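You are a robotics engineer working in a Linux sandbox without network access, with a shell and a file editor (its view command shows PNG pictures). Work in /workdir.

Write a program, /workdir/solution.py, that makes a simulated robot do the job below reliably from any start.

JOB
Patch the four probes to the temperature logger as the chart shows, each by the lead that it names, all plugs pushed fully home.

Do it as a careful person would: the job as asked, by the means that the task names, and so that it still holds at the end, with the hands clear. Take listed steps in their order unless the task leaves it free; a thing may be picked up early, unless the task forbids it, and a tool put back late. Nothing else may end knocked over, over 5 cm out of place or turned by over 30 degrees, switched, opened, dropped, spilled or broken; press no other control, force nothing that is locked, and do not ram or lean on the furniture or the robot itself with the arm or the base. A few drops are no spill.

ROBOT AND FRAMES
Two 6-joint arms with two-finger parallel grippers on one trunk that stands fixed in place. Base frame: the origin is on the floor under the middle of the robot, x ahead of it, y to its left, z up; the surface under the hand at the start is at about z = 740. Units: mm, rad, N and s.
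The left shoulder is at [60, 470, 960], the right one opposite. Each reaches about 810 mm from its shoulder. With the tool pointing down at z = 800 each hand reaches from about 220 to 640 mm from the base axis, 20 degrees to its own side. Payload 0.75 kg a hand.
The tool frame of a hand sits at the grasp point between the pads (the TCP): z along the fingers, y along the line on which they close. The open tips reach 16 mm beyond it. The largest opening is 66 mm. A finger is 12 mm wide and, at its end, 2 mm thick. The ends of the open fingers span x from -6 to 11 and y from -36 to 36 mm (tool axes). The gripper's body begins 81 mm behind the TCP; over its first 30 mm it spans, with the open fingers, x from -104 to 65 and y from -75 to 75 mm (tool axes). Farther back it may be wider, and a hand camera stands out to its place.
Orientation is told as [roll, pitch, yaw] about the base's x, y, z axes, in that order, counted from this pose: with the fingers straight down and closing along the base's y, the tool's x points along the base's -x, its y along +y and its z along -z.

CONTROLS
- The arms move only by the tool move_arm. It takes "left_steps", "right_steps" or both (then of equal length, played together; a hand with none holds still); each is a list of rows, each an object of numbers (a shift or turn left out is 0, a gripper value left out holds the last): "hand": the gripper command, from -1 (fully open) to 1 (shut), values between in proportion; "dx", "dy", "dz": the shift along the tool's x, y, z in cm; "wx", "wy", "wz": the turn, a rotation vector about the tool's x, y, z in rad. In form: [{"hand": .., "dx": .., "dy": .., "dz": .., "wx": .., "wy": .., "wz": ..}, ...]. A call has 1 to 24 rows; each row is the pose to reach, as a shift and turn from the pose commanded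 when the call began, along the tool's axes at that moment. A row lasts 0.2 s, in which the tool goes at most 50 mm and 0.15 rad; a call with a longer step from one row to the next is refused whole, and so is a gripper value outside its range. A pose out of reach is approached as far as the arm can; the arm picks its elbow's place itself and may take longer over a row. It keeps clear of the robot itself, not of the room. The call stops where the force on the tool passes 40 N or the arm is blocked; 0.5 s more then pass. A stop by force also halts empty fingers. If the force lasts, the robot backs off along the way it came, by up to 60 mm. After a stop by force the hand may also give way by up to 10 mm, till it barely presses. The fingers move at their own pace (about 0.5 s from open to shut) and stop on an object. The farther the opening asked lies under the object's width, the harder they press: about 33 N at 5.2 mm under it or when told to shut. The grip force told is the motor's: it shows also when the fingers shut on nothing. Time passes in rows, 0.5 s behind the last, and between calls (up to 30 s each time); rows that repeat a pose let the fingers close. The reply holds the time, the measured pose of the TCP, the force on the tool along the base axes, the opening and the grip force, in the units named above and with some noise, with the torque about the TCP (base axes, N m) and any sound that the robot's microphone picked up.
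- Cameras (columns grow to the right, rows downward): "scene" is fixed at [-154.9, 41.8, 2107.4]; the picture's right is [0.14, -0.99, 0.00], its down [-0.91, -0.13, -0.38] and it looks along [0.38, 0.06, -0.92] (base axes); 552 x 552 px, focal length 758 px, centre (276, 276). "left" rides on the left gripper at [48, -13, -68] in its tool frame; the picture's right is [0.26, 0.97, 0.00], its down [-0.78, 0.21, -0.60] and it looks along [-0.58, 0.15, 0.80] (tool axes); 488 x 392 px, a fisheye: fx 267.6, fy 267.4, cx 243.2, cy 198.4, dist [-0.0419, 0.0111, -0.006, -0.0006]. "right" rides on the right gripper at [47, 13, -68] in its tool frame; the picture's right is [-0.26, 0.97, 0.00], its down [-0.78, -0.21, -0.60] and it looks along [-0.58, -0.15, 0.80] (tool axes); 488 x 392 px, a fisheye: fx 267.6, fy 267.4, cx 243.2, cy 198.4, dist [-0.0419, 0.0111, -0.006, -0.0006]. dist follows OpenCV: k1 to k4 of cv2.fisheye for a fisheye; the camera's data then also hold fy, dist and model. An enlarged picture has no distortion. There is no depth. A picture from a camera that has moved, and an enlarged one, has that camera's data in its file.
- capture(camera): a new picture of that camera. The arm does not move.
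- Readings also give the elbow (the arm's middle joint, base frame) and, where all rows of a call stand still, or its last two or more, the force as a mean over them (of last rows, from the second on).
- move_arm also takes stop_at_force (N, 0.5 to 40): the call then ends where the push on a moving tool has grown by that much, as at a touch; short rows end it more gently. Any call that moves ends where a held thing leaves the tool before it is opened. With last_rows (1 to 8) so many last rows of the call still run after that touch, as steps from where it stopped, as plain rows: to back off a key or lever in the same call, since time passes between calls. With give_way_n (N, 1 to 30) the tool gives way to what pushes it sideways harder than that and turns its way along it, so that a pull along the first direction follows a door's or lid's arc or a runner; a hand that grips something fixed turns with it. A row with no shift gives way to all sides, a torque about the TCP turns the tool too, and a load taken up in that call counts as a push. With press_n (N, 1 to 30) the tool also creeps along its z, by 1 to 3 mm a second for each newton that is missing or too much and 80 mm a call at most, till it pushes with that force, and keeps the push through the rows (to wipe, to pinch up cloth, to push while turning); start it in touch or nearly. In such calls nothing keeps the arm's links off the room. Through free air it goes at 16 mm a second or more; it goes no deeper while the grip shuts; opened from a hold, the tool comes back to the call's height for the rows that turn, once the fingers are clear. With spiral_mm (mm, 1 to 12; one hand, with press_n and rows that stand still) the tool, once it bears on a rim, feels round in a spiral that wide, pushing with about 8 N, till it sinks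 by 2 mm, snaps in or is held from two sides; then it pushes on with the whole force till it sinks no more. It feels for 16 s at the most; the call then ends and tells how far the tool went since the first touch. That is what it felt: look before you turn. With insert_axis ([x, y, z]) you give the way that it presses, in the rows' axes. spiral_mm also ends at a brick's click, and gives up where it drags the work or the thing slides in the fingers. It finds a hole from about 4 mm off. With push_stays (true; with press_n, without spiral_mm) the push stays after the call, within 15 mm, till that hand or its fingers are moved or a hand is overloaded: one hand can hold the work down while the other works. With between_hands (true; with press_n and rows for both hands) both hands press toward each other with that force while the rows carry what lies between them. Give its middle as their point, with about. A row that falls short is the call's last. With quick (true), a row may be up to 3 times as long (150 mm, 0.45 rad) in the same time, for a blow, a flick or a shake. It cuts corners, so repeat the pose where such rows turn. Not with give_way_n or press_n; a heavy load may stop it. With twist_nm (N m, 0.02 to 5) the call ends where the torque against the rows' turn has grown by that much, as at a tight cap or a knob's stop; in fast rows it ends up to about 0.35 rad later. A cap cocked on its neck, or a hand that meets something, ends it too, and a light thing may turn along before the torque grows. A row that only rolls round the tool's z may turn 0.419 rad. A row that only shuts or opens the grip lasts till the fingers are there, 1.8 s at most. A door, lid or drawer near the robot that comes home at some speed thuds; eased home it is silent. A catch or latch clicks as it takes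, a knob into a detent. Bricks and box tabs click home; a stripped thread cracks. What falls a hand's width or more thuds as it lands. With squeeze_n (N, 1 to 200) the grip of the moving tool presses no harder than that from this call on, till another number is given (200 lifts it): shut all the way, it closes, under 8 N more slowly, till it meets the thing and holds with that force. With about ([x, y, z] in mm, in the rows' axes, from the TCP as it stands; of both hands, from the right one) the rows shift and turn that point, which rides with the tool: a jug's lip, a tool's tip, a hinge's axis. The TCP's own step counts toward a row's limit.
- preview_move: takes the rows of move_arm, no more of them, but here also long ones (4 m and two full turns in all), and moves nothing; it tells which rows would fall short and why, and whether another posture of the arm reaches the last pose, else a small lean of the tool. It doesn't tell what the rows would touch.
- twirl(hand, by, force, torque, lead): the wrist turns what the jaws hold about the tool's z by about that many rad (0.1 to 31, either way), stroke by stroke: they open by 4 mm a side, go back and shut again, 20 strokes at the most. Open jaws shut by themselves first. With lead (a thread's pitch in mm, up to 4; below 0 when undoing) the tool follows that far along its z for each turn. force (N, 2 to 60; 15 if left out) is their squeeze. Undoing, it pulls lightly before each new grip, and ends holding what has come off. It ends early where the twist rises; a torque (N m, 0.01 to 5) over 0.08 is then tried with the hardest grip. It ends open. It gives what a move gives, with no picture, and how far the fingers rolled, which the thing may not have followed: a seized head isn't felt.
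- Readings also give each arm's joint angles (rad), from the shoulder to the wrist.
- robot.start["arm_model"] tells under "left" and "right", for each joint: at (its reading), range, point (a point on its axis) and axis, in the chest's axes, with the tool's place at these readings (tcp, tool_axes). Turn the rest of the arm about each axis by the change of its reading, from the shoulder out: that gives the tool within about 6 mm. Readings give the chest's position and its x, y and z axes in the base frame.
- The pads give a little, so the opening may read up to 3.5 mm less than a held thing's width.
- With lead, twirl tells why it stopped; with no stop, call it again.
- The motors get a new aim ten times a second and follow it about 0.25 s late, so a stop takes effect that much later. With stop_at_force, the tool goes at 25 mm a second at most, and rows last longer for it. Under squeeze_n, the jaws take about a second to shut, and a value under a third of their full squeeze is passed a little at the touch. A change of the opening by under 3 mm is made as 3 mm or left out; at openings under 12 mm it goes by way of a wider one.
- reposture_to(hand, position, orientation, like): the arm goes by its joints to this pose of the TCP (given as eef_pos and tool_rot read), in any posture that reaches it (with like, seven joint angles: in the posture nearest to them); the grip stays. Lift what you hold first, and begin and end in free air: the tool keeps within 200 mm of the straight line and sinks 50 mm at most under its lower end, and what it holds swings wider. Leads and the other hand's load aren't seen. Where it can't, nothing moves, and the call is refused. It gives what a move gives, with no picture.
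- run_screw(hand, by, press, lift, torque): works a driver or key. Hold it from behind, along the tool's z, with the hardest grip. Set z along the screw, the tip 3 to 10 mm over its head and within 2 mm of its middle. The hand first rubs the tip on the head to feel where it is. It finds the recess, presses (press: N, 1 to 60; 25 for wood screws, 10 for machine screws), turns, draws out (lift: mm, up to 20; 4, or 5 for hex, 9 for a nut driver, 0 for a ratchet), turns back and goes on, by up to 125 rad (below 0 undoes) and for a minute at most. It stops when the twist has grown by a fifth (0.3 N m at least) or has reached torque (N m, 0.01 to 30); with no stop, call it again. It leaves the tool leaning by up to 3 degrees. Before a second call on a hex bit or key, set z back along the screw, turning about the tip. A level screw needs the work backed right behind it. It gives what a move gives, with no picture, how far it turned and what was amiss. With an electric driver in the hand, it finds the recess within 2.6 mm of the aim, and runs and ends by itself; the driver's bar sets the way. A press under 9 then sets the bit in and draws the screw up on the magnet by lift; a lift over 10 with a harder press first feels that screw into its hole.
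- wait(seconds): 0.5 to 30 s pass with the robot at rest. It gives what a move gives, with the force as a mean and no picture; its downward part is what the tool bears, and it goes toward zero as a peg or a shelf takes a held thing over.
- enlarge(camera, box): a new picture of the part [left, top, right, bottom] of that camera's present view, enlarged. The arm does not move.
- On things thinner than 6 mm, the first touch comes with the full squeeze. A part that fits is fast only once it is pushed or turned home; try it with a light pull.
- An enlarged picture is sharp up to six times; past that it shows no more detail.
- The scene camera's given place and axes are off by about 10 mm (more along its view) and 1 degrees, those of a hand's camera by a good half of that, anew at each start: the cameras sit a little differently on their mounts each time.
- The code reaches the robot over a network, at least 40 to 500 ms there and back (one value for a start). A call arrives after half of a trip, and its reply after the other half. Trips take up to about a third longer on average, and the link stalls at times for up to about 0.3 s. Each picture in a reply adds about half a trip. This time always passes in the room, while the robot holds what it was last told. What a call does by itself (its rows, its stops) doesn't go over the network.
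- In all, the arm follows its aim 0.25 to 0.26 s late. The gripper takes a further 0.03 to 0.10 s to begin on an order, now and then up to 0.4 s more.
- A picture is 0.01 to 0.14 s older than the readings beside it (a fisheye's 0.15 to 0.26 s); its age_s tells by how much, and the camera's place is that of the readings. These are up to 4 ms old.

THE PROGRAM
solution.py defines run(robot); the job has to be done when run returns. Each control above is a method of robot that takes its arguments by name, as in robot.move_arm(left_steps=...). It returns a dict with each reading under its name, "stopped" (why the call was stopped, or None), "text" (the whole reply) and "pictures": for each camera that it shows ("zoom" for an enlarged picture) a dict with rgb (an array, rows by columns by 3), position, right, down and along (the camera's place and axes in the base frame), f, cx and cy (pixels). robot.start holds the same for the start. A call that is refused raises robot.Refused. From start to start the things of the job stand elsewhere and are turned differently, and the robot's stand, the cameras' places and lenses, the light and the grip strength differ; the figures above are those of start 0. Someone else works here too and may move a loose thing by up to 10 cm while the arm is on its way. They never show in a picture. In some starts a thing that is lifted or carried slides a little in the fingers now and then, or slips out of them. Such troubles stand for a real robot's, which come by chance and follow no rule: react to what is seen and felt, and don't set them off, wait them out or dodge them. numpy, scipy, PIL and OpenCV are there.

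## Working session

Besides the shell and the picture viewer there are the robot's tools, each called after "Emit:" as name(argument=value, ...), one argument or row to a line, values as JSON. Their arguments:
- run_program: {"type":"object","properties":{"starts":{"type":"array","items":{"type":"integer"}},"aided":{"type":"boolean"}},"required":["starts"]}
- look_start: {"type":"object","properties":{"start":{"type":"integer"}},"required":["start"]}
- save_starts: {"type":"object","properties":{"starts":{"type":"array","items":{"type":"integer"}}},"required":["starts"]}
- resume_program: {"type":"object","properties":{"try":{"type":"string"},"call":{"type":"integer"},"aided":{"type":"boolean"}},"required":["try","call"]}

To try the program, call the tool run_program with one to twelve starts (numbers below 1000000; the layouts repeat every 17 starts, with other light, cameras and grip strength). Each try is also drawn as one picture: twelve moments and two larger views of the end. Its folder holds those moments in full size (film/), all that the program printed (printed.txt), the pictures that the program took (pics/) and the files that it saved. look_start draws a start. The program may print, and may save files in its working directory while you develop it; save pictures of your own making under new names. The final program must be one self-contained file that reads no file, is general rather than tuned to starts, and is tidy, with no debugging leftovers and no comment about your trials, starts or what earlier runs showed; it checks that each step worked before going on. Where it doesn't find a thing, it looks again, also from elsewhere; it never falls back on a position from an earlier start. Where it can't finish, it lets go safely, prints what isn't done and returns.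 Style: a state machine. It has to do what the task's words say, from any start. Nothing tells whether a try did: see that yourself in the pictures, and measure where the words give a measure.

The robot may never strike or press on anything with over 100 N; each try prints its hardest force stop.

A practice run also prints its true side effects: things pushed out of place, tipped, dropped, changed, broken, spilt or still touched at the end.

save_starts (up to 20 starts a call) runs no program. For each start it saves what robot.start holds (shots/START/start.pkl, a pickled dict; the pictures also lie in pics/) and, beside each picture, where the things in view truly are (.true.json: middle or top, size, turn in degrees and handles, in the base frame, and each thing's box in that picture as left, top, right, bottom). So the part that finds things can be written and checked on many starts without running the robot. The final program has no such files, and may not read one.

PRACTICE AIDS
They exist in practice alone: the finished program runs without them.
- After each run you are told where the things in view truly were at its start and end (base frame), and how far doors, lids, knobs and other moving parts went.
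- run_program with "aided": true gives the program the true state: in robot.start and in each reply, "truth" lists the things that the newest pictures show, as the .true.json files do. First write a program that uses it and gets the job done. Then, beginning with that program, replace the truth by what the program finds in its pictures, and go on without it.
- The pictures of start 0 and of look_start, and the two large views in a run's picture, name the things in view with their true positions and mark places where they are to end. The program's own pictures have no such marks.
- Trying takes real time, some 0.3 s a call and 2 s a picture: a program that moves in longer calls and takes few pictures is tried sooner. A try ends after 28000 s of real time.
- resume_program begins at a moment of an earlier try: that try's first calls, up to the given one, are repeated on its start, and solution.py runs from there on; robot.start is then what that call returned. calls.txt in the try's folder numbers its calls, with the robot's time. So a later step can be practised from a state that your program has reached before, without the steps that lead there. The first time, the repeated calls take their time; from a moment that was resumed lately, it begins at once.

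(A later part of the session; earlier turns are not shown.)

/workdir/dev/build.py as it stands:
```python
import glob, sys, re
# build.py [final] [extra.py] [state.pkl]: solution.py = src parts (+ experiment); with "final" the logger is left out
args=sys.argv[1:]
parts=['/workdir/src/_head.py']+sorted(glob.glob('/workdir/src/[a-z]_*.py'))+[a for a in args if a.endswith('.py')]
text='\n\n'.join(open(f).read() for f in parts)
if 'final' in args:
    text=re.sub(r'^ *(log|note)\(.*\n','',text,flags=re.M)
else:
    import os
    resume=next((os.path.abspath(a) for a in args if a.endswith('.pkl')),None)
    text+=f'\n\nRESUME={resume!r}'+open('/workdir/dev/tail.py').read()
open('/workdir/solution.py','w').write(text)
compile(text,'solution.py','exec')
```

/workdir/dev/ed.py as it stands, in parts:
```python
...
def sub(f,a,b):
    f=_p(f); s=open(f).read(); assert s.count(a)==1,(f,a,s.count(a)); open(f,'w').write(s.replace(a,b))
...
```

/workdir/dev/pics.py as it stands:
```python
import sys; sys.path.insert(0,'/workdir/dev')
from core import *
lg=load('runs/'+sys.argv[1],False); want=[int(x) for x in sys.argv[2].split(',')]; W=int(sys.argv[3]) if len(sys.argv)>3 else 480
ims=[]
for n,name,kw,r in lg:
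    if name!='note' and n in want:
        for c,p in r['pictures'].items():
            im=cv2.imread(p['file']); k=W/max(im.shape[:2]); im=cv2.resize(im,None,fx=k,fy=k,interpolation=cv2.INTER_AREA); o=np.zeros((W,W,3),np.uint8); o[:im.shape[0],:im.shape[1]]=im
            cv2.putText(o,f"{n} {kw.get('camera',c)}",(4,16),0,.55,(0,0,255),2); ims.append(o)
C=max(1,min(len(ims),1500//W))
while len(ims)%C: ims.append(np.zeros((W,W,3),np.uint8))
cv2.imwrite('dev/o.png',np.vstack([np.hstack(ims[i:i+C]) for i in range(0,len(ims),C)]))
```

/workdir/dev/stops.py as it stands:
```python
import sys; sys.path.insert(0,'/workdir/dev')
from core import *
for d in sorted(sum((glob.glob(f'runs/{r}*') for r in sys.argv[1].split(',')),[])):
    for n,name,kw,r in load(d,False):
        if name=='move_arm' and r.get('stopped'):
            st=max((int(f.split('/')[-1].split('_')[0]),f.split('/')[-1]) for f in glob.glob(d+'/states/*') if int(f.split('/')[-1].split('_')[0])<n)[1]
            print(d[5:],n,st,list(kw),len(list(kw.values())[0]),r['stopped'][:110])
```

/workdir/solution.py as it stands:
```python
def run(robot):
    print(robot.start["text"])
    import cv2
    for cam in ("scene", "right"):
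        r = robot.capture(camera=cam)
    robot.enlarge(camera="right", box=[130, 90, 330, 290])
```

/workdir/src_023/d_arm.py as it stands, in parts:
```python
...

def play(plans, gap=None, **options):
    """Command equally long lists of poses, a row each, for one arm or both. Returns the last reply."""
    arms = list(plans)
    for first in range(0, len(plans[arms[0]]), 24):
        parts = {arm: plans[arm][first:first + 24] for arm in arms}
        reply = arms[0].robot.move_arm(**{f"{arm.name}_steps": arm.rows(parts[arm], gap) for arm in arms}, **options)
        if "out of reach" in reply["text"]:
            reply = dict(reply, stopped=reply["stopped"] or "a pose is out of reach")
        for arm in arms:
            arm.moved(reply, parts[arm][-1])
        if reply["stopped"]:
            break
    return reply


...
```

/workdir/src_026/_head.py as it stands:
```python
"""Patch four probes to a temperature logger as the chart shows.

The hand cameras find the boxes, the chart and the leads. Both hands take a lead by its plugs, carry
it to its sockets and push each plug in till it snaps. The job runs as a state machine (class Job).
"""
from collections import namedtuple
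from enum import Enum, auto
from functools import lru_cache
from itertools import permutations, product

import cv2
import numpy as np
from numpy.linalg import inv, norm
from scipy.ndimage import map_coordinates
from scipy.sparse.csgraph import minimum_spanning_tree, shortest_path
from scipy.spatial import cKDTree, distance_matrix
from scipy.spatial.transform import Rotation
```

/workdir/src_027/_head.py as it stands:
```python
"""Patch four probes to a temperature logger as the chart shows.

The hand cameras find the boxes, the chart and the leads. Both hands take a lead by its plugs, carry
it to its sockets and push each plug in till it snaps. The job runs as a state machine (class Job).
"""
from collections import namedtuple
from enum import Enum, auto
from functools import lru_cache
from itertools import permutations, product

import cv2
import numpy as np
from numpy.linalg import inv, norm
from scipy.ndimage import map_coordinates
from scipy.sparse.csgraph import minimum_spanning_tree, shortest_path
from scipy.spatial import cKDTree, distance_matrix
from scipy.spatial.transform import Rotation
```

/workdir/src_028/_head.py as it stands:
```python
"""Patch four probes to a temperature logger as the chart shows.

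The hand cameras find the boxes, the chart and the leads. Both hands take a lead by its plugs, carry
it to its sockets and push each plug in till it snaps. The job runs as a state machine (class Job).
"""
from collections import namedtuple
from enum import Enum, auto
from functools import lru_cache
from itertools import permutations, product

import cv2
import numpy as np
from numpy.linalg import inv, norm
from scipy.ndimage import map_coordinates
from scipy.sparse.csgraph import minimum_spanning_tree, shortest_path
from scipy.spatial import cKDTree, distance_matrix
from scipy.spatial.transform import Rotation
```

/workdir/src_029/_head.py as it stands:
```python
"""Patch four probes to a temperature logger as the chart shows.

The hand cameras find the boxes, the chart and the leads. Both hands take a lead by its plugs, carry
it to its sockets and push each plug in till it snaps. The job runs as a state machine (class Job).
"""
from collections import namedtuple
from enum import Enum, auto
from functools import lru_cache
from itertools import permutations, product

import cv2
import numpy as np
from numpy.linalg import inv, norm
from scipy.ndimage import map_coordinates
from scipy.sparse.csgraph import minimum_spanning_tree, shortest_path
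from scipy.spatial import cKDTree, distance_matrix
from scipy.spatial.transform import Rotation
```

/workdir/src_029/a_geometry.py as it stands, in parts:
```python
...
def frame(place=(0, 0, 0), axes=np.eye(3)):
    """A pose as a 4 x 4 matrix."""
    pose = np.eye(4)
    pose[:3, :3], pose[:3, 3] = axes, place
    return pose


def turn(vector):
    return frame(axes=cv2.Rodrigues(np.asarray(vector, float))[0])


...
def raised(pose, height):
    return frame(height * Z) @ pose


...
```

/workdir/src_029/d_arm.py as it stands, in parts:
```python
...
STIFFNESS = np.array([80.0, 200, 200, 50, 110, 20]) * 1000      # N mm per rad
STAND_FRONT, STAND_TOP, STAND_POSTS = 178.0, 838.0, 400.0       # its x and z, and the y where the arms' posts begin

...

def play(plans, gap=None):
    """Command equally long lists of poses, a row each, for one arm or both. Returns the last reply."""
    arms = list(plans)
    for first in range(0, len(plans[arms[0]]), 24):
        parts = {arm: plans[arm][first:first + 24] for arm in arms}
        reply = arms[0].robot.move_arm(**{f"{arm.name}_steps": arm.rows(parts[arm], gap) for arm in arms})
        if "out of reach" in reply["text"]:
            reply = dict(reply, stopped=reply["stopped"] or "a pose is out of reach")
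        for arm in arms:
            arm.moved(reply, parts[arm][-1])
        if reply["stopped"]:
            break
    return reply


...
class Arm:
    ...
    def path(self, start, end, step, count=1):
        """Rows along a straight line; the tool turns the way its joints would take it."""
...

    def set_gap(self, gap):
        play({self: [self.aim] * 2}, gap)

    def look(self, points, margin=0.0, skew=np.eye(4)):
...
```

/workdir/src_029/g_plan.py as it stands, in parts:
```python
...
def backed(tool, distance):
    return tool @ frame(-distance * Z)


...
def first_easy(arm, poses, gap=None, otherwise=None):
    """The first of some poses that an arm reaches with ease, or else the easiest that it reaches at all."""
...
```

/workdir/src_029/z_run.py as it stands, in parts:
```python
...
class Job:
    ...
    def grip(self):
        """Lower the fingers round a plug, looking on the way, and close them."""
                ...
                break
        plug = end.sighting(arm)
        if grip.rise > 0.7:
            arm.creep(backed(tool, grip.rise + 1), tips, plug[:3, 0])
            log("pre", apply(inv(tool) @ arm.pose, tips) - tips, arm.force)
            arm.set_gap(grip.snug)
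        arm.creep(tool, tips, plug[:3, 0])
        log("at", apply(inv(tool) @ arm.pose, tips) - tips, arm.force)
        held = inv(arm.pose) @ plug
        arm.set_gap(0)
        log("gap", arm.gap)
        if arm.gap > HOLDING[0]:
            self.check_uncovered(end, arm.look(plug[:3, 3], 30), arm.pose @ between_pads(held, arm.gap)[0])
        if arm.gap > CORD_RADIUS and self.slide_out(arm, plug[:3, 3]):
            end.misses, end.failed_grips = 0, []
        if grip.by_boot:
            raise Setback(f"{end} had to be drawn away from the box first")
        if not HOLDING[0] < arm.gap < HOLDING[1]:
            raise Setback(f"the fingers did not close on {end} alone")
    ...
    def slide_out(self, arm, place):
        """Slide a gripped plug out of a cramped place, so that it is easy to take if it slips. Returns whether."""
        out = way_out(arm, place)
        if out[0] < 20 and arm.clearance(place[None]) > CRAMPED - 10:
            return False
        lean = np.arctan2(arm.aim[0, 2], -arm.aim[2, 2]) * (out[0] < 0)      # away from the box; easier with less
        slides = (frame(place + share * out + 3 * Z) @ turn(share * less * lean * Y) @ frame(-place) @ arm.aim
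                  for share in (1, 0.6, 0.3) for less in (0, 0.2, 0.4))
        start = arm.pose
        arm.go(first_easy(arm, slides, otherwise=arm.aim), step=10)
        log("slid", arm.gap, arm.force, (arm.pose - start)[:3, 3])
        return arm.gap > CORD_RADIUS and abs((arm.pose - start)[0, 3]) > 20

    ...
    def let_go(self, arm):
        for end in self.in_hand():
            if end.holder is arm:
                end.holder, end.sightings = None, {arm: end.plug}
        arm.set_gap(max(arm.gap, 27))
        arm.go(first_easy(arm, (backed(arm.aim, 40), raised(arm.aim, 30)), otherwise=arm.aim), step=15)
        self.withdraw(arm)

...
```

View /workdir/dev/o.png

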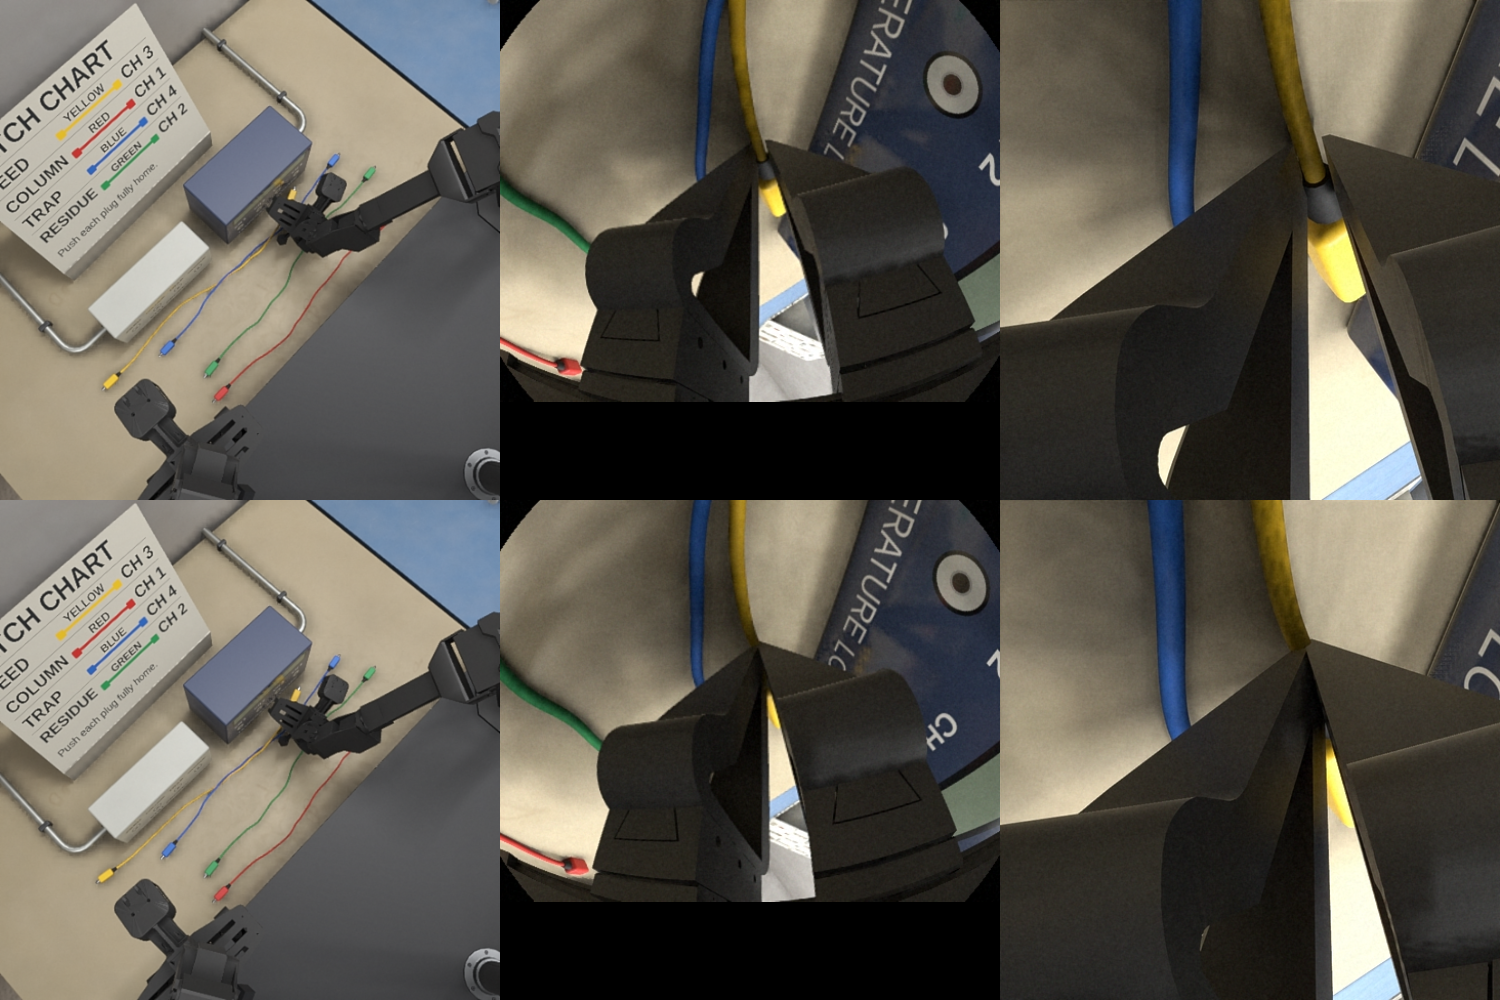

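```bash
cd /workdir && python3 dev/stops.py 018,019,020,021,022,023,024,025,026,027,028,029 2>&1 | sed 's/the force on the tool passed its limit//; s/(the readings.*//' | cut -c1-150; grep -h "slid" runs/02[5-9]*/debug.txt | awk '{print $3}' | sort -n | uniq -c | awk '{printf "%s:%s ",$2,$1}'
```

```text
018_start0 73 70_lay_down.pkl ['right_steps'] 2 stopped in row 1 (right hand):  at 40 N 
018_start5 210 198_pick.pkl ['right_steps'] 4 stopped in row 4 (right hand):  at 40 N 
018_start5 229 216_pick.pkl ['right_steps'] 2 stopped in row 2 (right hand):  at 40 N 
019_start13 541 525_push.pkl ['left_steps'] 2 stopped in row 2 (left hand):  at 40 N 
019_start6 245 239_push.pkl ['right_steps'] 5 stopped in row 4 (right hand):  at 42 N 
020_start0 238 235_bring.pkl ['right_steps', 'left_steps'] 16 stopped in row 11 (right hand): the arm was blocked (hand on something outside); the com
020_start0 241 238_recover.pkl ['right_steps', 'left_steps'] 9 stopped in row 7 (right hand): the arm was blocked (hand on something outside); the com
020_start0 244 241_recover.pkl ['right_steps', 'left_steps'] 8 stopped in row 6 (right hand): the arm was blocked (hand on something outside); the com
020_start0 248 247_align.pkl ['right_steps'] 4 stopped in row 4 (right hand):  at 44 N 
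020_start0 552 540_push.pkl ['right_steps'] 9 stopped in row 9 (right hand): the arm was blocked; the commanded pose is now the measured one
020_start11 518 506_push.pkl ['right_steps'] 8 stopped in row 8 (right hand): the arm was blocked; the commanded pose is now the measured one
020_start13 346 336_drag.pkl ['right_steps'] 2 stopped in row 1 (right hand):  at 43 N 
020_start2 221 215_grip.pkl ['right_steps'] 2 stopped in row 1 (right hand):  at 40 N 
020_start2 301 289_push.pkl ['right_steps'] 11 stopped in row 8 (right hand): the arm was blocked (hand on something outside); the commanded pose is n
021_start1 242 233_grip.pkl ['left_steps'] 5 stopped in row 4 (left hand):  at 40 N 
021_start1 267 258_grip.pkl ['left_steps'] 5 stopped in row 4 (left hand):  at 49 N 
021_start16 314 304_push.pkl ['right_steps'] 9 stopped in row 8 (right hand):  at 40 N 
021_start16 421 409_push.pkl ['right_steps'] 10 stopped in row 10 (right hand): the arm was blocked; the commanded pose is now the measured one
021_start9 451 435_push.pkl ['right_steps'] 3 stopped in row 3 (right hand): the arm was blocked; the commanded pose is now the measured one
Traceback (most recent call last):
  File "/workdir/dev/stops.py", line 6, in <module>
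    st=max((int(f.split('/')[-1].split('_')[0]),f.split('/')[-1]) for f in glob.glob(d+'/states/*') if int(f.split('/')[-1].split('_')[0])<n)[1]
       ~~~^^^^^^^^^^^^^^^^^^^^^^^^^^^^^^^^^^^^^^^^^^^^^^^^^^^^^^^^^^^^^^^^^^^^^^^^^^^^^^^^^^^^^^^^^^^^^^^^^^^^^^^^^^^^^^^^^^^^^^^^^^^^^^^^^^^
ValueError: max() iterable argument is empty
1.9:1 2.0:1 2.2:1 2.4:1 2.5:1 2.6:2 2.7:3 3.9:1 5.0:1 5.3:1 5.4:1 5.5:1 5.6:1 5.9:2 12.7:4 12.8:15 12.9:53 13.0:39 13.1:14 13.2:3 13.3:2 18.3:1 18.4:2 
```

```bash
cd /workdir && grep -B3 "slid" runs/02[7-9]*/debug.txt | grep -B3 -E "slid (0|[0-9])\." | sed 's/runs\///; s/\/debug.txt//' | sed -E 's/ +/ /g' | cut -c1-130 | head -120; sed -n 1,174p src/c_models.py | grep -n -i "boot\|^[A-Z_, ]* =" 
```

```text
027_start1025-[368] pre [ 6.8 1.6 -23.1] [-23.5 -16.3 19.6]
027_start1025-[370] at [ 9.3 2.4 -23.6] [-24.9 -19.5 21. ]
027_start1025-[371] gap 3.9
027_start1025:[372] slid 3.9 [ 4.8 7.4 -3.4]
--
027_start1025-[471] pre [ 0. -1.5 -3.3] [-7.2 -8.7 4.7]
027_start1025-[473] at [ 2.5 -0.8 -3.2] [-5.3 0.3 4.1]
027_start1025-[474] gap 2.5
027_start1025:[475] slid 2.5 [ 7.1 8.7 -2.7]
--
027_start1025-[492] pre [ 2.4 2. -5.5] [-6.8 -7.2 6. ]
027_start1025-[494] at [ 2.1 3.4 -3.3] [-5.8 -5.1 9.1]
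027_start1025-[495] gap 6.2
027_start1025:[496] slid 5.3 [5.5 6.9 2. ]
--
027_start1025-[513] pre [ 1.5 2.1 -5.8] [-4.5 -4.1 4.7]
027_start1025-[515] at [ 1.1 2.3 -2.9] [-7.1 -6.1 7.4]
027_start1025-[516] gap 6.2
027_start1025:[517] slid 5.9 [5.9 5.5 0.4]
--
027_start1025-[536] pre [ 1.6 1.7 -5.2] [-6.8 -6.2 6.9]
027_start1025-[538] at [ 1.9 3.1 -3.1] [-4.9 -3.2 6.6]
027_start1025-[539] gap 6.7
027_start1025:[540] slid 5.6 [ 6.5 7.4 -0.1]
--
027_start1036-[55] pre [-0.4 -0.7 -4.1] [-2.5 -1.2 2.5]
027_start1036-[57] at [-0.3 -1.6 -1.6] [-3.7 -3.8 5.1]
027_start1036-[58] gap 6.1
027_start1036:[59] slid 2.7 [ 5.8 6.8 -1.4]
--
027_start1037-[59] pre [ 1.2 -0. -4.3] [-8.9 3.2 7.7]
027_start1037-[61] at [ 1.7 -0.9 -2.3] [-11.5 2.5 10.9]
027_start1037-[62] gap 5.5
027_start1037:[63] slid 5.5 [ 6.3 -2.9 0.8]
--
028_start1042-[62] pre [ 3.7 -0.5 -8.7] [-2.2 0.9 3.4]
028_start1042-[64] at [ 4.2 -2.4 -5.9] [-3.6 0.4 7. ]
028_start1042-[65] gap 2.3
028_start1042:[66] slid 1.9 [5.3 4.4 3.1] [-49.1 -17.1 -1.5]
--
028_start1045-[102] pre [-0.8 -2.2 -5.1] [-5.6 -4. 8. ]
028_start1045-[104] at [ 0.5 -1.3 -3.2] [-8.7 -4.1 10.5]
028_start1045-[105] gap 2.2
028_start1045:[106] slid 2.2 [5.8 4.6 0.2] [-55.5 -8.9 0.4]
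--
028_start1053-[57] pre [ 0.9 -1.9 -8.2] [-8.5 -5.9 10. ]
028_start1053-[59] at [ 1.5 0.7 -3.7] [-14.6 -9.5 11.3]
028_start1053-[60] gap 5.8
028_start1053:[61] slid 5.0 [5.7 5.2 1.1] [-69.9 -10.5 -0.5]
--
028_start1054-[57] pre [ 0.6 -1.8 -8.6] [-13.1 4.5 14.9]
028_start1054-[59] at [ 2.2 -3.5 -5.6] [-12. 3.8 19. ]
028_start1054-[60] gap 2.7
028_start1054:[61] slid 2.7 [ 7.2 -3.1 4.3] [-62.4 7. 0.9]
--
028_start1059-[63] pre [-1.5 0.1 -3. ] [-6.3 -5.3 4.8]
028_start1059-[65] at [-1.7 -1.4 -0.5] [-4.3 -4.6 7.5]
028_start1059-[66] gap 2.7
028_start1059:[67] slid 2.6 [ 5.2 5.5 -0.3] [-47.8 -2.7 -0.6]
--
028_start1072-[83] off [ -0.8 1.1 -14.6]
028_start1072-[84] at [ 2.6 -4.1 -9.1] [-15.3 7.4 19.5]
028_start1072-[85] gap 2.4
028_start1072:[86] slid 2.4 [ 4.3 -3.4 2.9] [-57.2 8.2 -3.8]
3:TABLE_Z = 740.0
4:TABLE_DEPTH = 300.0                     # from its near edge to the faces of the boxes
5:TIP_Z = 16.0                            # the fingertips, in the tool frame
6:FULL_GAP = 66.0
7:PLUG_HALF = np.array([15.0, 7.0, 7.0])  # a plug's body; its x points along the pin
8:PLUG_ROUND = 2.5
9:PIN_LENGTH = 10.0
10:BOOT_LENGTH = 10.0                      # the black sleeve where the cord leaves the body
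11:BOOT_RADII = (3.05, 4.8)
12:CORD_RADIUS = 2.0
13:LEAD_LENGTH = 555.0                     # with the bodies of both plugs
14:PITCH = 56.0                            # from socket to socket
15:SOCKET_Z = 42.0
16:RING_RADII = (3.25, 9.15, 10.6)          # the hole, the bright ring and the dark rim round it
20:Look = namedtuple("Look", "hue vivid mix")
21:COLOURS = {"red": Look(0, 1.0, X - Y), "yellow": Look(87, 1.0, Y - Z),
27:    parts = []
29:        flip = np.array([1, side, 1])
30:        near, far = np.array([5.44, gap / 2, TIP_Z]), np.array([-4.35, gap / 2, TIP_Z])
31:        outer, inner = np.array([0.204, 0.435, -1]), np.array([-0.352, 0.096, -1])
32:        corner = near + 1.93 * Y
41:    depths = np.arange(0.0, 72.0, 1.5)
42:    share = (TIP_Z - depths - eye[2]) / np.maximum(points[:, 2:] - eye[2], 1e-3)
43:    x, y = (eye[k] + share * (points[:, k:k + 1] - eye[k]) for k in (0, 1))
44:    y = np.abs(y) - gap / 2
45:    inside = ((share < 1) & (x > -4.35 - 0.352 * depths - margin) & (x < 5.44 + 0.21 * depths + margin)
53:    depths = np.arange(0.0, 97.0, 8.0)
54:    width = gap / 2 + np.minimum(2 + 0.42 * depths, 26)
55:    lines = np.linspace(np.maximum(-4.4 - 0.352 * depths, -26), np.minimum(5.5 + 0.21 * depths, 22), 3)
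56:    fingers = [np.stack([x, side * width, TIP_Z - depths], 1) for x in lines for side in (1, -1)]
65:    sight = points - eye
66:    sight = np.where(np.abs(sight) < 1e-6, 1e-6, sight)
67:    first, second = (low - eye) / sight, (high - eye) / sight
68:    enter, leave = np.minimum(first, second).max(1), np.maximum(first, second).min(1)
79:    share = np.linspace(0.6, 0.995, 80)[:, None]
80:    spots = eye + share * (points - eye)[:, None]
81:    radius = np.interp(spots[..., 0], xs, radii, left=0, right=0)
86:    """The silhouette of a plug's rounded body and of its boot, from an eye in the plug's frame."""
87:    mix = COLOURS[colour].mix
88:    core, body = PLUG_HALF - PLUG_ROUND, []
90:        others = [i for i in range(3) if i != k]
92:            middle = np.zeros(3)
94:            sight = (eye - middle) * (1 - axis)
95:            lean = min(PLUG_ROUND / norm(sight), 1.0)
97:                normal = lean * unit(sight) + way * np.sqrt(1 - lean ** 2) * np.cross(axis, unit(sight))
99:                    touch = middle + PLUG_ROUND * normal
101:    body = np.concatenate(body)
102:    base, end = -PLUG_HALF[0], -PLUG_HALF[0] - BOOT_LENGTH
103:    body = body[~behind_rod(body[:, 0], eye, (end, base), np.add(BOOT_RADII, 0.7))]
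105:    sight = unit(eye * (1 - X))
106:    boot = []
108:        lean = BOOT_RADII[1] / norm(eye[1:])
109:        slope = (BOOT_RADII[1] - BOOT_RADII[0]) / BOOT_LENGTH
110:        lean = np.clip(lean + slope * (eye[0] - base) / norm(eye[1:]), -1, 1)
111:        normal = lean * sight + way * np.sqrt(1 - lean ** 2) * np.cross(X, sight)
112:        boot.append(edge(end * X + BOOT_RADII[0] * normal, base * X + BOOT_RADII[1] * normal, 14, normal)[1:-4])
113:    boot = np.concatenate(boot)
114:    parts = [body, boot[~behind_plug(boot[:, 0], eye, 0.3)]]
116:        collar = ring(base * X, BOOT_RADII[1], 1, 48, mix)
117:        rim = ring(end * X, BOOT_RADII[0], 1, 48)
118:        clear = np.abs(rim[:, 0] @ np.cross(X, sight)) > CORD_RADIUS
130:    angles = np.linspace(0, np.pi, 60)
131:    across, out = np.sign(np.cos(angles)) * np.abs(np.cos(angles)) ** 0.8, np.abs(np.sin(angles)) ** 0.8
132:    loops = [(first + second + np.outer(across, first - second)) / 2 - np.outer(out, depth * X)
138:    centre = socket_place(index)
139:    rings = [ring(centre, RING_RADII[0], 1, 16), ring(centre, RING_RADII[1], -1, 40)]
151:        to_block = inv(self.pose)
156:        local = apply(inv(self.pose), points)
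157:        outside = np.maximum(self.low - local, local - self.high)
165:        depth, height = (80, 95) if pale else (120, 130)
```

```bash
cd /workdir && cat > dev/probe44.py <<'E'
import numpy as np
from scipy.spatial.transform import Rotation
SQUEEZE, BACK = __S__, __B__
def show(tag, r):
    print(tag, r['t'], r['right_eef_pos'], 'gap', r['right_finger_gap'], 'grip', r['right_grasp_force'], 'F', r['right_ft_force'], r.get('heard'), r['stopped'])
def run(robot):
    r = robot.start; show('start', r)
    R = Rotation.from_euler('xyz', r['right_tool_rot']).as_matrix() @ np.diag([-1., 1, -1])
    kw = {'squeeze_n': SQUEEZE} if SQUEEZE else {}
    r = robot.move_arm(right_steps=[{'hand': 1}] * 2, **kw); show('shut', r)
    rows = []
    b = np.array([0, 0, -BACK / 10])
    if BACK:
        rows.append(dict(dz=b[2]))
    for k in list(range(1, 8)) + [7]:
        d = R.T @ (np.array([-68., 0, 3]) * k / 7) / 10 + b
        rows.append(dict(dx=d[0], dy=d[1], dz=d[2]))
    r = robot.move_arm(right_steps=rows); show('slid', r)
E
sed 's/__S__/0/; s/__B__/0/' dev/probe44.py > solution.py
```

```text
(no output)
```

Emit:
resume_program(
  try="031_start2014",
  call=84,
)

```text
start 2014: the program ran to its end; ended at 108 s after 2 calls; force stops 0; side effects: yellow lead b is still touched; yellow lead is still touched; blue lead is still touched; picture: runs/035_start2014/film.png
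truly, at the start (base frame, mm): yellow lead middle [394.0, 99.0, 744.0]; yellow plug middle [399.0, 367.0, 747.0], turned -165.0 degrees; yellow plug middle [396.0, -168.0, 749.0], turned 6.0 degrees; red lead middle [225.0, -38.0, 743.0]; red plug middle [227.0, 232.0, 747.0], turned -160.0 degrees; red plug middle [222.0, -308.0, 747.0], turned -134.0 degrees; blue lead middle [383.0, -24.0, 744.0]; blue plug middle [367.0, 246.0, 747.0], turned 11.0 degrees; blue plug middle [403.0, -293.0, 747.0], turned -89.0 degrees; green lead middle [300.0, -58.0, 743.0]; green plug middle [275.0, 211.0, 747.0], turned -103.0 degrees; green plug middle [325.0, -326.0, 747.0], turned -71.0 degrees
truly, at the end (base frame, mm): yellow lead middle [374.0, 92.0, 743.0]; yellow plug middle [400.0, 360.0, 747.0], turned 19.0 degrees; yellow plug middle [357.0, -170.0, 752.0], turned 137.0 degrees; red lead middle [225.0, -38.0, 743.0]; red plug middle [227.0, 232.0, 747.0], turned -160.0 degrees; red plug middle [222.0, -308.0, 747.0], turned -134.0 degrees; blue lead middle [359.0, -27.0, 744.0]; blue plug middle [368.0, 241.0, 747.0], turned 55.0 degrees; blue plug middle [397.0, -283.0, 747.0], turned 158.0 degrees; green lead middle [300.0, -58.0, 743.0]; green plug middle [275.0, 211.0, 747.0], turned -119.0 degrees; green plug middle [325.0, -326.0, 747.0], turned -101.0 degrees; patch chart middle [705.0, 80.0, 903.0], turned -88.0 degrees
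start 104.6 [393.3, -148.0, 759.3] gap 9.2 grip 0.1 F [-3.9, -3.7, 7.5] None None
shut 105.8 [393.6, -147.7, 758.1] gap 5.3 grip 25.7 F [-3.0, -1.8, 6.3] None None
slid 108.0 [335.7, -153.4, 758.2] gap 2.7 grip 26.0 F [4.4, 4.7, 0.6] None None
```

```bash
cd /workdir && sed 's/__S__/10/; s/__B__/0/' dev/probe44.py > solution.py
```

```text
(no output)
```

Emit:
resume_program(
  try="031_start2014",
  call=84,
)

```text
start 2014: the program ran to its end; ended at 109 s after 2 calls; force stops 0; side effects: yellow lead b is still touched; yellow lead is still touched; blue lead is still touched; picture: runs/036_start2014/film.png
truly, at the start (base frame, mm): yellow lead middle [394.0, 99.0, 744.0]; yellow plug middle [399.0, 367.0, 747.0], turned -165.0 degrees; yellow plug middle [396.0, -168.0, 749.0], turned 6.0 degrees; red lead middle [225.0, -38.0, 743.0]; red plug middle [227.0, 232.0, 747.0], turned -160.0 degrees; red plug middle [222.0, -308.0, 747.0], turned -134.0 degrees; blue lead middle [383.0, -24.0, 744.0]; blue plug middle [367.0, 246.0, 747.0], turned 11.0 degrees; blue plug middle [403.0, -293.0, 747.0], turned -89.0 degrees; green lead middle [300.0, -58.0, 743.0]; green plug middle [275.0, 211.0, 747.0], turned -103.0 degrees; green plug middle [325.0, -326.0, 747.0], turned -71.0 degrees
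truly, at the end (base frame, mm): yellow lead middle [375.0, 90.0, 743.0]; yellow plug middle [400.0, 358.0, 747.0], turned -87.0 degrees; yellow plug middle [360.0, -171.0, 751.0], turned 121.0 degrees; red lead middle [225.0, -38.0, 743.0]; red plug middle [227.0, 232.0, 747.0], turned -160.0 degrees; red plug middle [222.0, -308.0, 747.0], turned -134.0 degrees; blue lead middle [359.0, -29.0, 744.0]; blue plug middle [368.0, 238.0, 747.0], turned 55.0 degrees; blue plug middle [397.0, -286.0, 747.0], turned 170.0 degrees; green lead middle [300.0, -58.0, 743.0]; green plug middle [275.0, 211.0, 747.0], turned -103.0 degrees; green plug middle [325.0, -326.0, 747.0], turned -71.0 degrees; patch chart middle [705.0, 80.0, 903.0], turned -88.0 degrees
start 104.6 [393.3, -148.0, 759.3] gap 9.2 grip 0.1 F [-3.9, -3.7, 7.5] None None
shut 106.5 [393.9, -147.1, 757.8] gap 3.4 grip 11.4 F [-2.7, -2.7, 4.7] None None
slid 108.7 [337.9, -155.7, 758.3] gap 3.2 grip 11.7 F [4.8, 3.9, 0.6] None None
```

```bash
cd /workdir && sed 's/__S__/10/; s/__B__/8/' dev/probe44.py > solution.py
```

```text
(no output)
```

Emit:
resume_program(
  try="031_start2014",
  call=84,
)

```text
start 2014: the program ran to its end; ended at 109 s after 2 calls; force stops 0; side effects: yellow lead b is still touched; yellow lead is still touched; blue lead is still touched; picture: runs/037_start2014/film.png
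truly, at the start (base frame, mm): yellow lead middle [394.0, 99.0, 744.0]; yellow plug middle [399.0, 367.0, 747.0], turned -165.0 degrees; yellow plug middle [396.0, -168.0, 749.0], turned 6.0 degrees; red lead middle [225.0, -38.0, 743.0]; red plug middle [227.0, 232.0, 747.0], turned -160.0 degrees; red plug middle [222.0, -308.0, 747.0], turned -134.0 degrees; blue lead middle [383.0, -24.0, 744.0]; blue plug middle [367.0, 246.0, 747.0], turned 11.0 degrees; blue plug middle [403.0, -293.0, 747.0], turned -89.0 degrees; green lead middle [300.0, -58.0, 743.0]; green plug middle [275.0, 211.0, 747.0], turned -103.0 degrees; green plug middle [325.0, -326.0, 747.0], turned -71.0 degrees
truly, at the end (base frame, mm): yellow lead middle [370.0, 93.0, 743.0]; yellow plug middle [399.0, 360.0, 747.0], turned 74.0 degrees; yellow plug middle [345.0, -169.0, 750.0], turned 116.0 degrees; red lead middle [225.0, -38.0, 743.0]; red plug middle [227.0, 232.0, 747.0], turned -160.0 degrees; red plug middle [222.0, -308.0, 747.0], turned -134.0 degrees; blue lead middle [353.0, -25.0, 744.0]; blue plug middle [367.0, 242.0, 747.0], turned 52.0 degrees; blue plug middle [393.0, -279.0, 747.0], turned -9.0 degrees; green lead middle [299.0, -58.0, 743.0]; green plug middle [275.0, 211.0, 747.0], turned -109.0 degrees; green plug middle [325.0, -326.0, 747.0], turned -91.0 degrees; patch chart middle [705.0, 80.0, 903.0], turned -88.0 degrees
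start 104.6 [393.3, -148.0, 759.3] gap 9.2 grip 0.1 F [-3.9, -3.7, 7.5] None None
shut 106.5 [393.9, -147.1, 757.8] gap 3.4 grip 11.4 F [-2.7, -2.7, 4.7] None None
slid 108.9 [326.8, -151.3, 759.8] gap 3.4 grip 11.6 F [3.0, 5.4, -3.2] None None
```

```bash
cd /workdir && sed 's/__S__/0/; s/__B__/8/' dev/probe44.py > solution.py
```

```text
(no output)
```

Emit:
resume_program(
  try="031_start2014",
  call=84,
)

```text
start 2014: the program ran to its end; ended at 108 s after 2 calls; force stops 0; side effects: yellow lead b is still touched; yellow lead is still touched; picture: runs/038_start2014/film.png
truly, at the start (base frame, mm): yellow lead middle [394.0, 99.0, 744.0]; yellow plug middle [399.0, 367.0, 747.0], turned -165.0 degrees; yellow plug middle [396.0, -168.0, 749.0], turned 6.0 degrees; red lead middle [225.0, -38.0, 743.0]; red plug middle [227.0, 232.0, 747.0], turned -160.0 degrees; red plug middle [222.0, -308.0, 747.0], turned -134.0 degrees; blue lead middle [383.0, -24.0, 744.0]; blue plug middle [367.0, 246.0, 747.0], turned 11.0 degrees; blue plug middle [403.0, -293.0, 747.0], turned -89.0 degrees; green lead middle [300.0, -58.0, 743.0]; green plug middle [275.0, 211.0, 747.0], turned -103.0 degrees; green plug middle [325.0, -326.0, 747.0], turned -71.0 degrees
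truly, at the end (base frame, mm): yellow lead middle [370.0, 93.0, 743.0]; yellow plug middle [400.0, 360.0, 747.0], turned 30.0 degrees; yellow plug middle [348.0, -169.0, 750.0], turned 154.0 degrees; red lead middle [225.0, -38.0, 743.0]; red plug middle [227.0, 232.0, 747.0], turned -160.0 degrees; red plug middle [222.0, -308.0, 747.0], turned -134.0 degrees; blue lead middle [354.0, -25.0, 744.0]; blue plug middle [367.0, 241.0, 747.0], turned 70.0 degrees; blue plug middle [397.0, -279.0, 747.0], turned 94.0 degrees; green lead middle [300.0, -58.0, 743.0]; green plug middle [275.0, 211.0, 747.0], turned -107.0 degrees; green plug middle [325.0, -326.0, 747.0], turned -96.0 degrees; patch chart middle [705.0, 80.0, 903.0], turned -88.0 degrees
start 104.6 [393.3, -148.0, 759.3] gap 9.2 grip 0.1 F [-3.9, -3.7, 7.5] None None
shut 105.8 [393.6, -147.7, 758.1] gap 5.3 grip 25.7 F [-3.0, -1.8, 6.3] None None
slid 108.2 [327.1, -151.5, 760.6] gap 2.5 grip 26.0 F [3.2, 5.5, -2.7] None None
```

```bash
cd /workdir && cat dev/ed.py | head -20; python3 - <<'E'
import sys; sys.path.insert(0,'dev')
from ed import *
sub('d_arm','''STAND_FRONT, STAND_TOP,''','''FULL_SQUEEZE, LIGHT_SQUEEZE = 200, 10                           # N; a boot or cord shoots out of a hard grip
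STAND_FRONT, STAND_TOP,''')
sub('d_arm','def play(plans, gap=None):','def play(plans, gap=None, **options):')
sub('d_arm','''        reply = arms[0].robot.move_arm(**{f"{arm.name}_steps": arm.rows(parts[arm], gap) for arm in arms})
''','''        steps = {f"{arm.name}_steps": arm.rows(parts[arm], gap) for arm in arms}
        reply = arms[0].robot.move_arm(**steps, **options)
''')
sub('d_arm','''    def set_gap(self, gap):
        play({self: [self.aim] * 2}, gap)
''','''    def set_gap(self, gap, squeeze=FULL_SQUEEZE):
        play({self: [self.aim] * 2}, gap, squeeze_n=squeeze)
''')
sub('z_run','''        held = inv(arm.pose) @ plug
        arm.set_gap(0)
''','''        held = inv(arm.pose) @ plug
        arm.set_gap(0, LIGHT_SQUEEZE if grip.by_boot else FULL_SQUEEZE)
''')
sub('z_run','''        slides = (frame(place + share * out + 3 * Z) @ turn(share * less * lean * Y) @ frame(-place) @ arm.aim
                  for share in (1, 0.6, 0.3) for less in (0, 0.2, 0.4))
        start = arm.pose
        arm.go(first_easy(arm, slides, otherwise=arm.aim), step=10)
''','''        start, off_table = arm.pose, backed(arm.aim, 10)
        slides = (frame(place + share * out + 3 * Z) @ turn(share * less * lean * Y) @ frame(-place) @ off_table
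                  for share in (1, 0.6, 0.3) for less in (0, 0.2, 0.4))
        arm.go(off_table, first_easy(arm, slides, otherwise=off_table), step=10)
''')
sub('z_run','''        arm.set_gap(0)
        log("cord gap"''','''        arm.set_gap(0, LIGHT_SQUEEZE)
        log("cord gap"''')
sub('z_run','''        arm.set_gap(max(arm.gap, 27))
        arm.go(first_easy(arm, (backed(arm.aim, 40), raised(arm.aim, 30)), otherwise=arm.aim), step=15)
''','''        gap = max(arm.gap, 27)
        arm.set_gap(gap)
        arm.go(first_easy(arm, (backed(arm.aim, 40), raised(arm.aim, 30)), otherwise=arm.aim), gap=gap, step=15)
''')
E
grep -n "SETBACK" runs/032_start2014/debug.txt; grep -n "def made_out" -A14 src/e_vision.py; grep -n "def fit_lying_plug" -A28 src/e_vision.py
```

```text
def _p(f): return f if '.' in f else f'/workdir/src/{f}.py'
def sub(f,a,b):
    f=_p(f); s=open(f).read(); assert s.count(a)==1,(f,a,s.count(a)); open(f,'w').write(s.replace(a,b))
def between(f,a,b,new):
    f=_p(f); s=open(f).read(); i=s.index(a); j=s.index(b,i) if b else len(s); open(f,'w').write(s[:i]+new+s[j:])
259:[238] SETBACK the blue plug for socket 3 of the probe box is no longer where it was
279:[253] SETBACK the blue plug for socket 3 of the probe box is no longer where it was
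301:[271] SETBACK the blue plug for socket 3 of the probe box is no longer where it was
325:[290] SETBACK the blue plug for socket 3 of the probe box is no longer where it was
168:def made_out(view, colour, fit):
169-    """Whether a fit shows a plug; glare can take most of the colour off its top."""
170-    shares = colour_shares(view, apply(fit.pose, grid(range(-13, 14, 2), range(-4, 5, 2), [PLUG_HALF[2]])))
171-    share = shares.pop(colour) / max(1 - sum(shares.values()), 0.4)
172-    log("  found", fit.found.mean(), "share", share)
173-    return share > 0.1 and fit.found.mean() + 0.3 * share > 0.58
174-
175-
176-def disc(radius):
177-    return cv2.getStructuringElement(cv2.MORPH_ELLIPSE, (2 * radius + 1,) * 2)
178-
179-
180-def colour_masks(rgb):
181-    """For each lead's colour, where a white-balanced picture shows it."""
182-    rgb = smooth(rgb, 0.6)
119:def fit_lying_plug(view, colour, guess, span, depth):
120-    """A plug that is within span (mm) of a guess in the picture and within depth along the line of sight."""
121-    sight = unit(guess[:3, 3] - view.eye)
122-    across = unit(np.cross(sight, guess[:3, 0]))
123-    steps = np.arange(-span, span + 0.1, 1.25)
124-    shifts = grid(steps, steps, [-depth, 0, depth]) @ np.array([across, np.cross(sight, across), sight])
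125-    poses = [guess @ turn(yaw * Z) for yaw in (-0.16, -0.08, 0, 0.08, 0.16)]
126-    return fit_plug(view, colour, guess, [0.06, 0.06, 0.3] + [10] * 3, 2, (poses, shifts))
127-
128-
129-def fit_held_plug(view, colour, held, loose):
130-    """A plug between the pads; if loose, it may have slid or turned there since it was last seen."""
131-    guess = view.tool @ held
132-    if not loose:
133-        return fit_plug(view, colour, guess, [0.03, 0.08, 0.02, 2, 0.6, 2], 1.5)
134-    shifts = grid(np.arange(-11, 11.1, 1.1), [0], np.arange(-6.6, 6.7, 1.1)) @ guess[:3, :3].T
135-    poses = [guess @ turn(pitch * Y) for pitch in np.arange(-0.48, 0.49, 0.08)]
136-    return fit_plug(view, colour, guess, [0.1, 0.3, 0.04, 6, 1, 6], 1.5, (poses, shifts))
137-
138-
139-def fit_seated_plug(view, colour, home):
140-    """A plug at its socket, and how far it stands out of its place there.
141-
142-    Its distance from the camera is less sure than its bearing, so that is judged by the line of sight to its front.
143-    """
144-    poses = [home @ turn(roll * X) for roll in (0, -0.4, 0.4, 0.8)]
145-    shifts = np.outer(np.arange(-9, 1.1, 0.75), home[:3, 0])
146-    fit = fit_plug(view, colour, home, [0.5, 0.03, 0.05, 5, 1, 3], 2, (poses, shifts))
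147-    front = PLUG_HALF[0] * X
```

```bash
cd /workdir && sed -n 243,350p runs/032_start2014/debug.txt | sed -E 's/ +/ /g' | cut -c1-140 | grep -v "ranks\|seen\|drift"; python3 dev/pics.py 032_start2014 232,233,236,237,238,252,253,271 370
```

```text
[227] APPROACH None
[230] lying [307.7 236.7 752.8] [-0.2 -1.5 86.8]
[230] found 0.17 share 0.89
[231] lying [307.7 240. 749.1] [ 0. -0.3 86.7]
[231] found 0.34 share 0.9
[231] grip [-2.5 0. -0.2] [ -0. 0. -22.9] 25.0 3.71 130.32
[232] GRIP the blue plug for socket 3 of the probe box
[233] lying [308.6 233.8 754.4] [ 2.3 -1.9 87.4]
[233] found 0.32 share 0.81
[234] lying [308.8 238.7 750. ] [ 2.2 -0.9 87.5]
[234] found 0.34 share 0.83
[237] lying [309.3 234.8 751.8] [-0.6 -1.7 87.6]
[237] found 0.23 share 0.7
[238] lying [309.2 235. 751.9] [ 0.5 -1.9 87.7]
[238] found 0.32 share 0.7
[238] SETBACK the blue plug for socket 3 of the probe box is no longer where it was
[238] RECOVER the blue plug for socket 3 of the probe box
[241] LIFT None
[241] room 85
[241] BRING None
[241] SURVEY None
[246] APPROACH None
[249] lying [307.9 240.3 748.9] [ 0.2 -0.4 86.7]
[249] found 0.21 share 0.9
[250] lying [307.7 240. 749.1] [ 0.3 -0.5 86.7]
[250] found 0.34 share 0.87
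[250] grip [ 1.5 0. -0.2] [ -0. 0. -22.9] 25.0 5.2 130.22
[251] GRIP the blue plug for socket 3 of the probe box
[252] lying [308.6 235.3 752.9] [ 3.1 -1.7 87.4]
[252] found 0.33 share 0.79
[253] lying [308.6 240.6 748.1] [ 0.4 -0.3 86.8]
[253] found 0.34 share 0.8
[253] SETBACK the blue plug for socket 3 of the probe box is no longer where it was
[253] RECOVER the blue plug for socket 3 of the probe box
[256] LIFT None
[256] room 85
[256] BRING None
[256] SURVEY None
[261] APPROACH None
[264] lying [308.1 240.3 749. ] [-0.2 -0.3 86.8]
[264] found 0.21 share 0.94
[265] lying [308. 240. 749.3] [ 0.1 -0.4 86.6]
[265] found 0.36 share 0.89
[265] grip [ 1.5 0. -0.2] [ -0. 0. -22.9] 25.0 5.23 130.0
[266] GRIP the blue plug for socket 3 of the probe box
[267] lying [309.2 238. 750.5] [ 2.7 -1. 87.5]
[267] found 0.33 share 0.84
[270] lying [309.4 231.6 754.7] [ 1.6 -2.7 87.6]
[270] found 0.27 share 0.66
[271] lying [309.5 231.9 754.4] [ 0.6 -2.6 87.5]
[271] found 0.34 share 0.66
[271] SETBACK the blue plug for socket 3 of the probe box is no longer where it was
[271] RECOVER the blue plug for socket 3 of the probe box
[274] LIFT None
[274] room 85
[274] BRING None
[274] SURVEY None
[279] APPROACH None
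[282] lying [308. 239.2 749.7] [ 0.3 -1.1 87.1]
[282] found 0.18 share 0.96
[283] lying [307.9 238.8 750.2] [ 0. -0.7 86.7]
[283] found 0.34 share 0.9
[283] grip [-6.5 0. -0.2] [ -0. 0. -22.9] 25.0 6.09 130.04
[284] GRIP the blue plug for socket 3 of the probe box
[285] lying [308.3 230.4 757. ] [ 1.7 -2.9 87.2]
[285] found 0.31 share 0.77
[286] lying [308.3 231. 756.4] [ 1.5 -3.1 87.2]
[286] found 0.36 share 0.73
[289] lying [308.6 227.4 757.5] [ 3.5 -3.5 89.2]
[289] found 0.2 share 0.74
[290] lying [308.2 227.3 757.5] [ 2.9 -3.8 87.9]
[290] found 0.31 share 0.64
[290] SETBACK the blue plug for socket 3 of the probe box is no longer where it was
[290] RECOVER the blue plug for socket 3 of the probe box
[293] LIFT None
[293] room 85
[293] BRING None
[293] SURVEY None
[298] DRAG the blue plug for socket 3 of the probe box
[302] down 6 [-1.8 1.7 3.5] [-1.9 2.2 0.9]
[303] down 4 [-0.1 0.9 3.1] [-2.4 3. 1.4]
[304] down 2 [1. 0.5 1.7] [ 3. -4.3 3.9]
[305] down 0 [0.9 0.5 1.6] [-0.5 -0.1 2.8]
[306] down -2 [1.1 0.5 1.6] [-1.1 3.1 8.2]
[307] cord gap 2.5
[311] SURVEY the blue plug for socket 3 of the probe box
[316] APPROACH None
[319] lying [290.4 163.5 746.2] [-0.5 -2.1 73.8]
[319] found 0.91 share 1.0
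[319] grip [-2.5 0. -3.9] [ -0. 0. -22.9] 25.0 0.0 147.38
[320] GRIP the blue plug for socket 3 of the probe box
[321] lying [290.6 163.4 746.1] [-0.4 -2.9 73.8]
[321] found 0.92 share 1.0
```

View /workdir/dev/o.png

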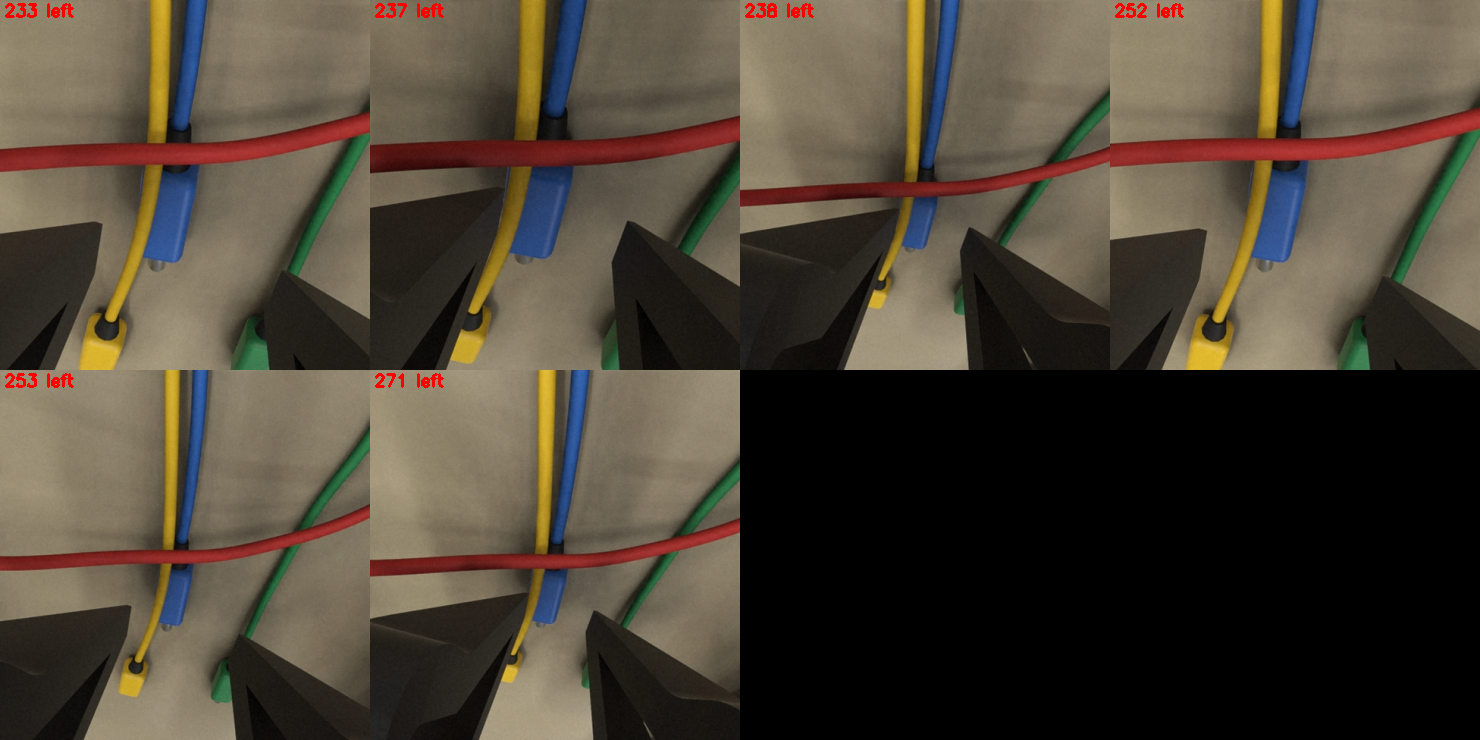

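```bash
cd /workdir && python3 dev/build.py && awk 'length>120' solution.py | grep -v "log(" | head
```

```text
(no output)
```

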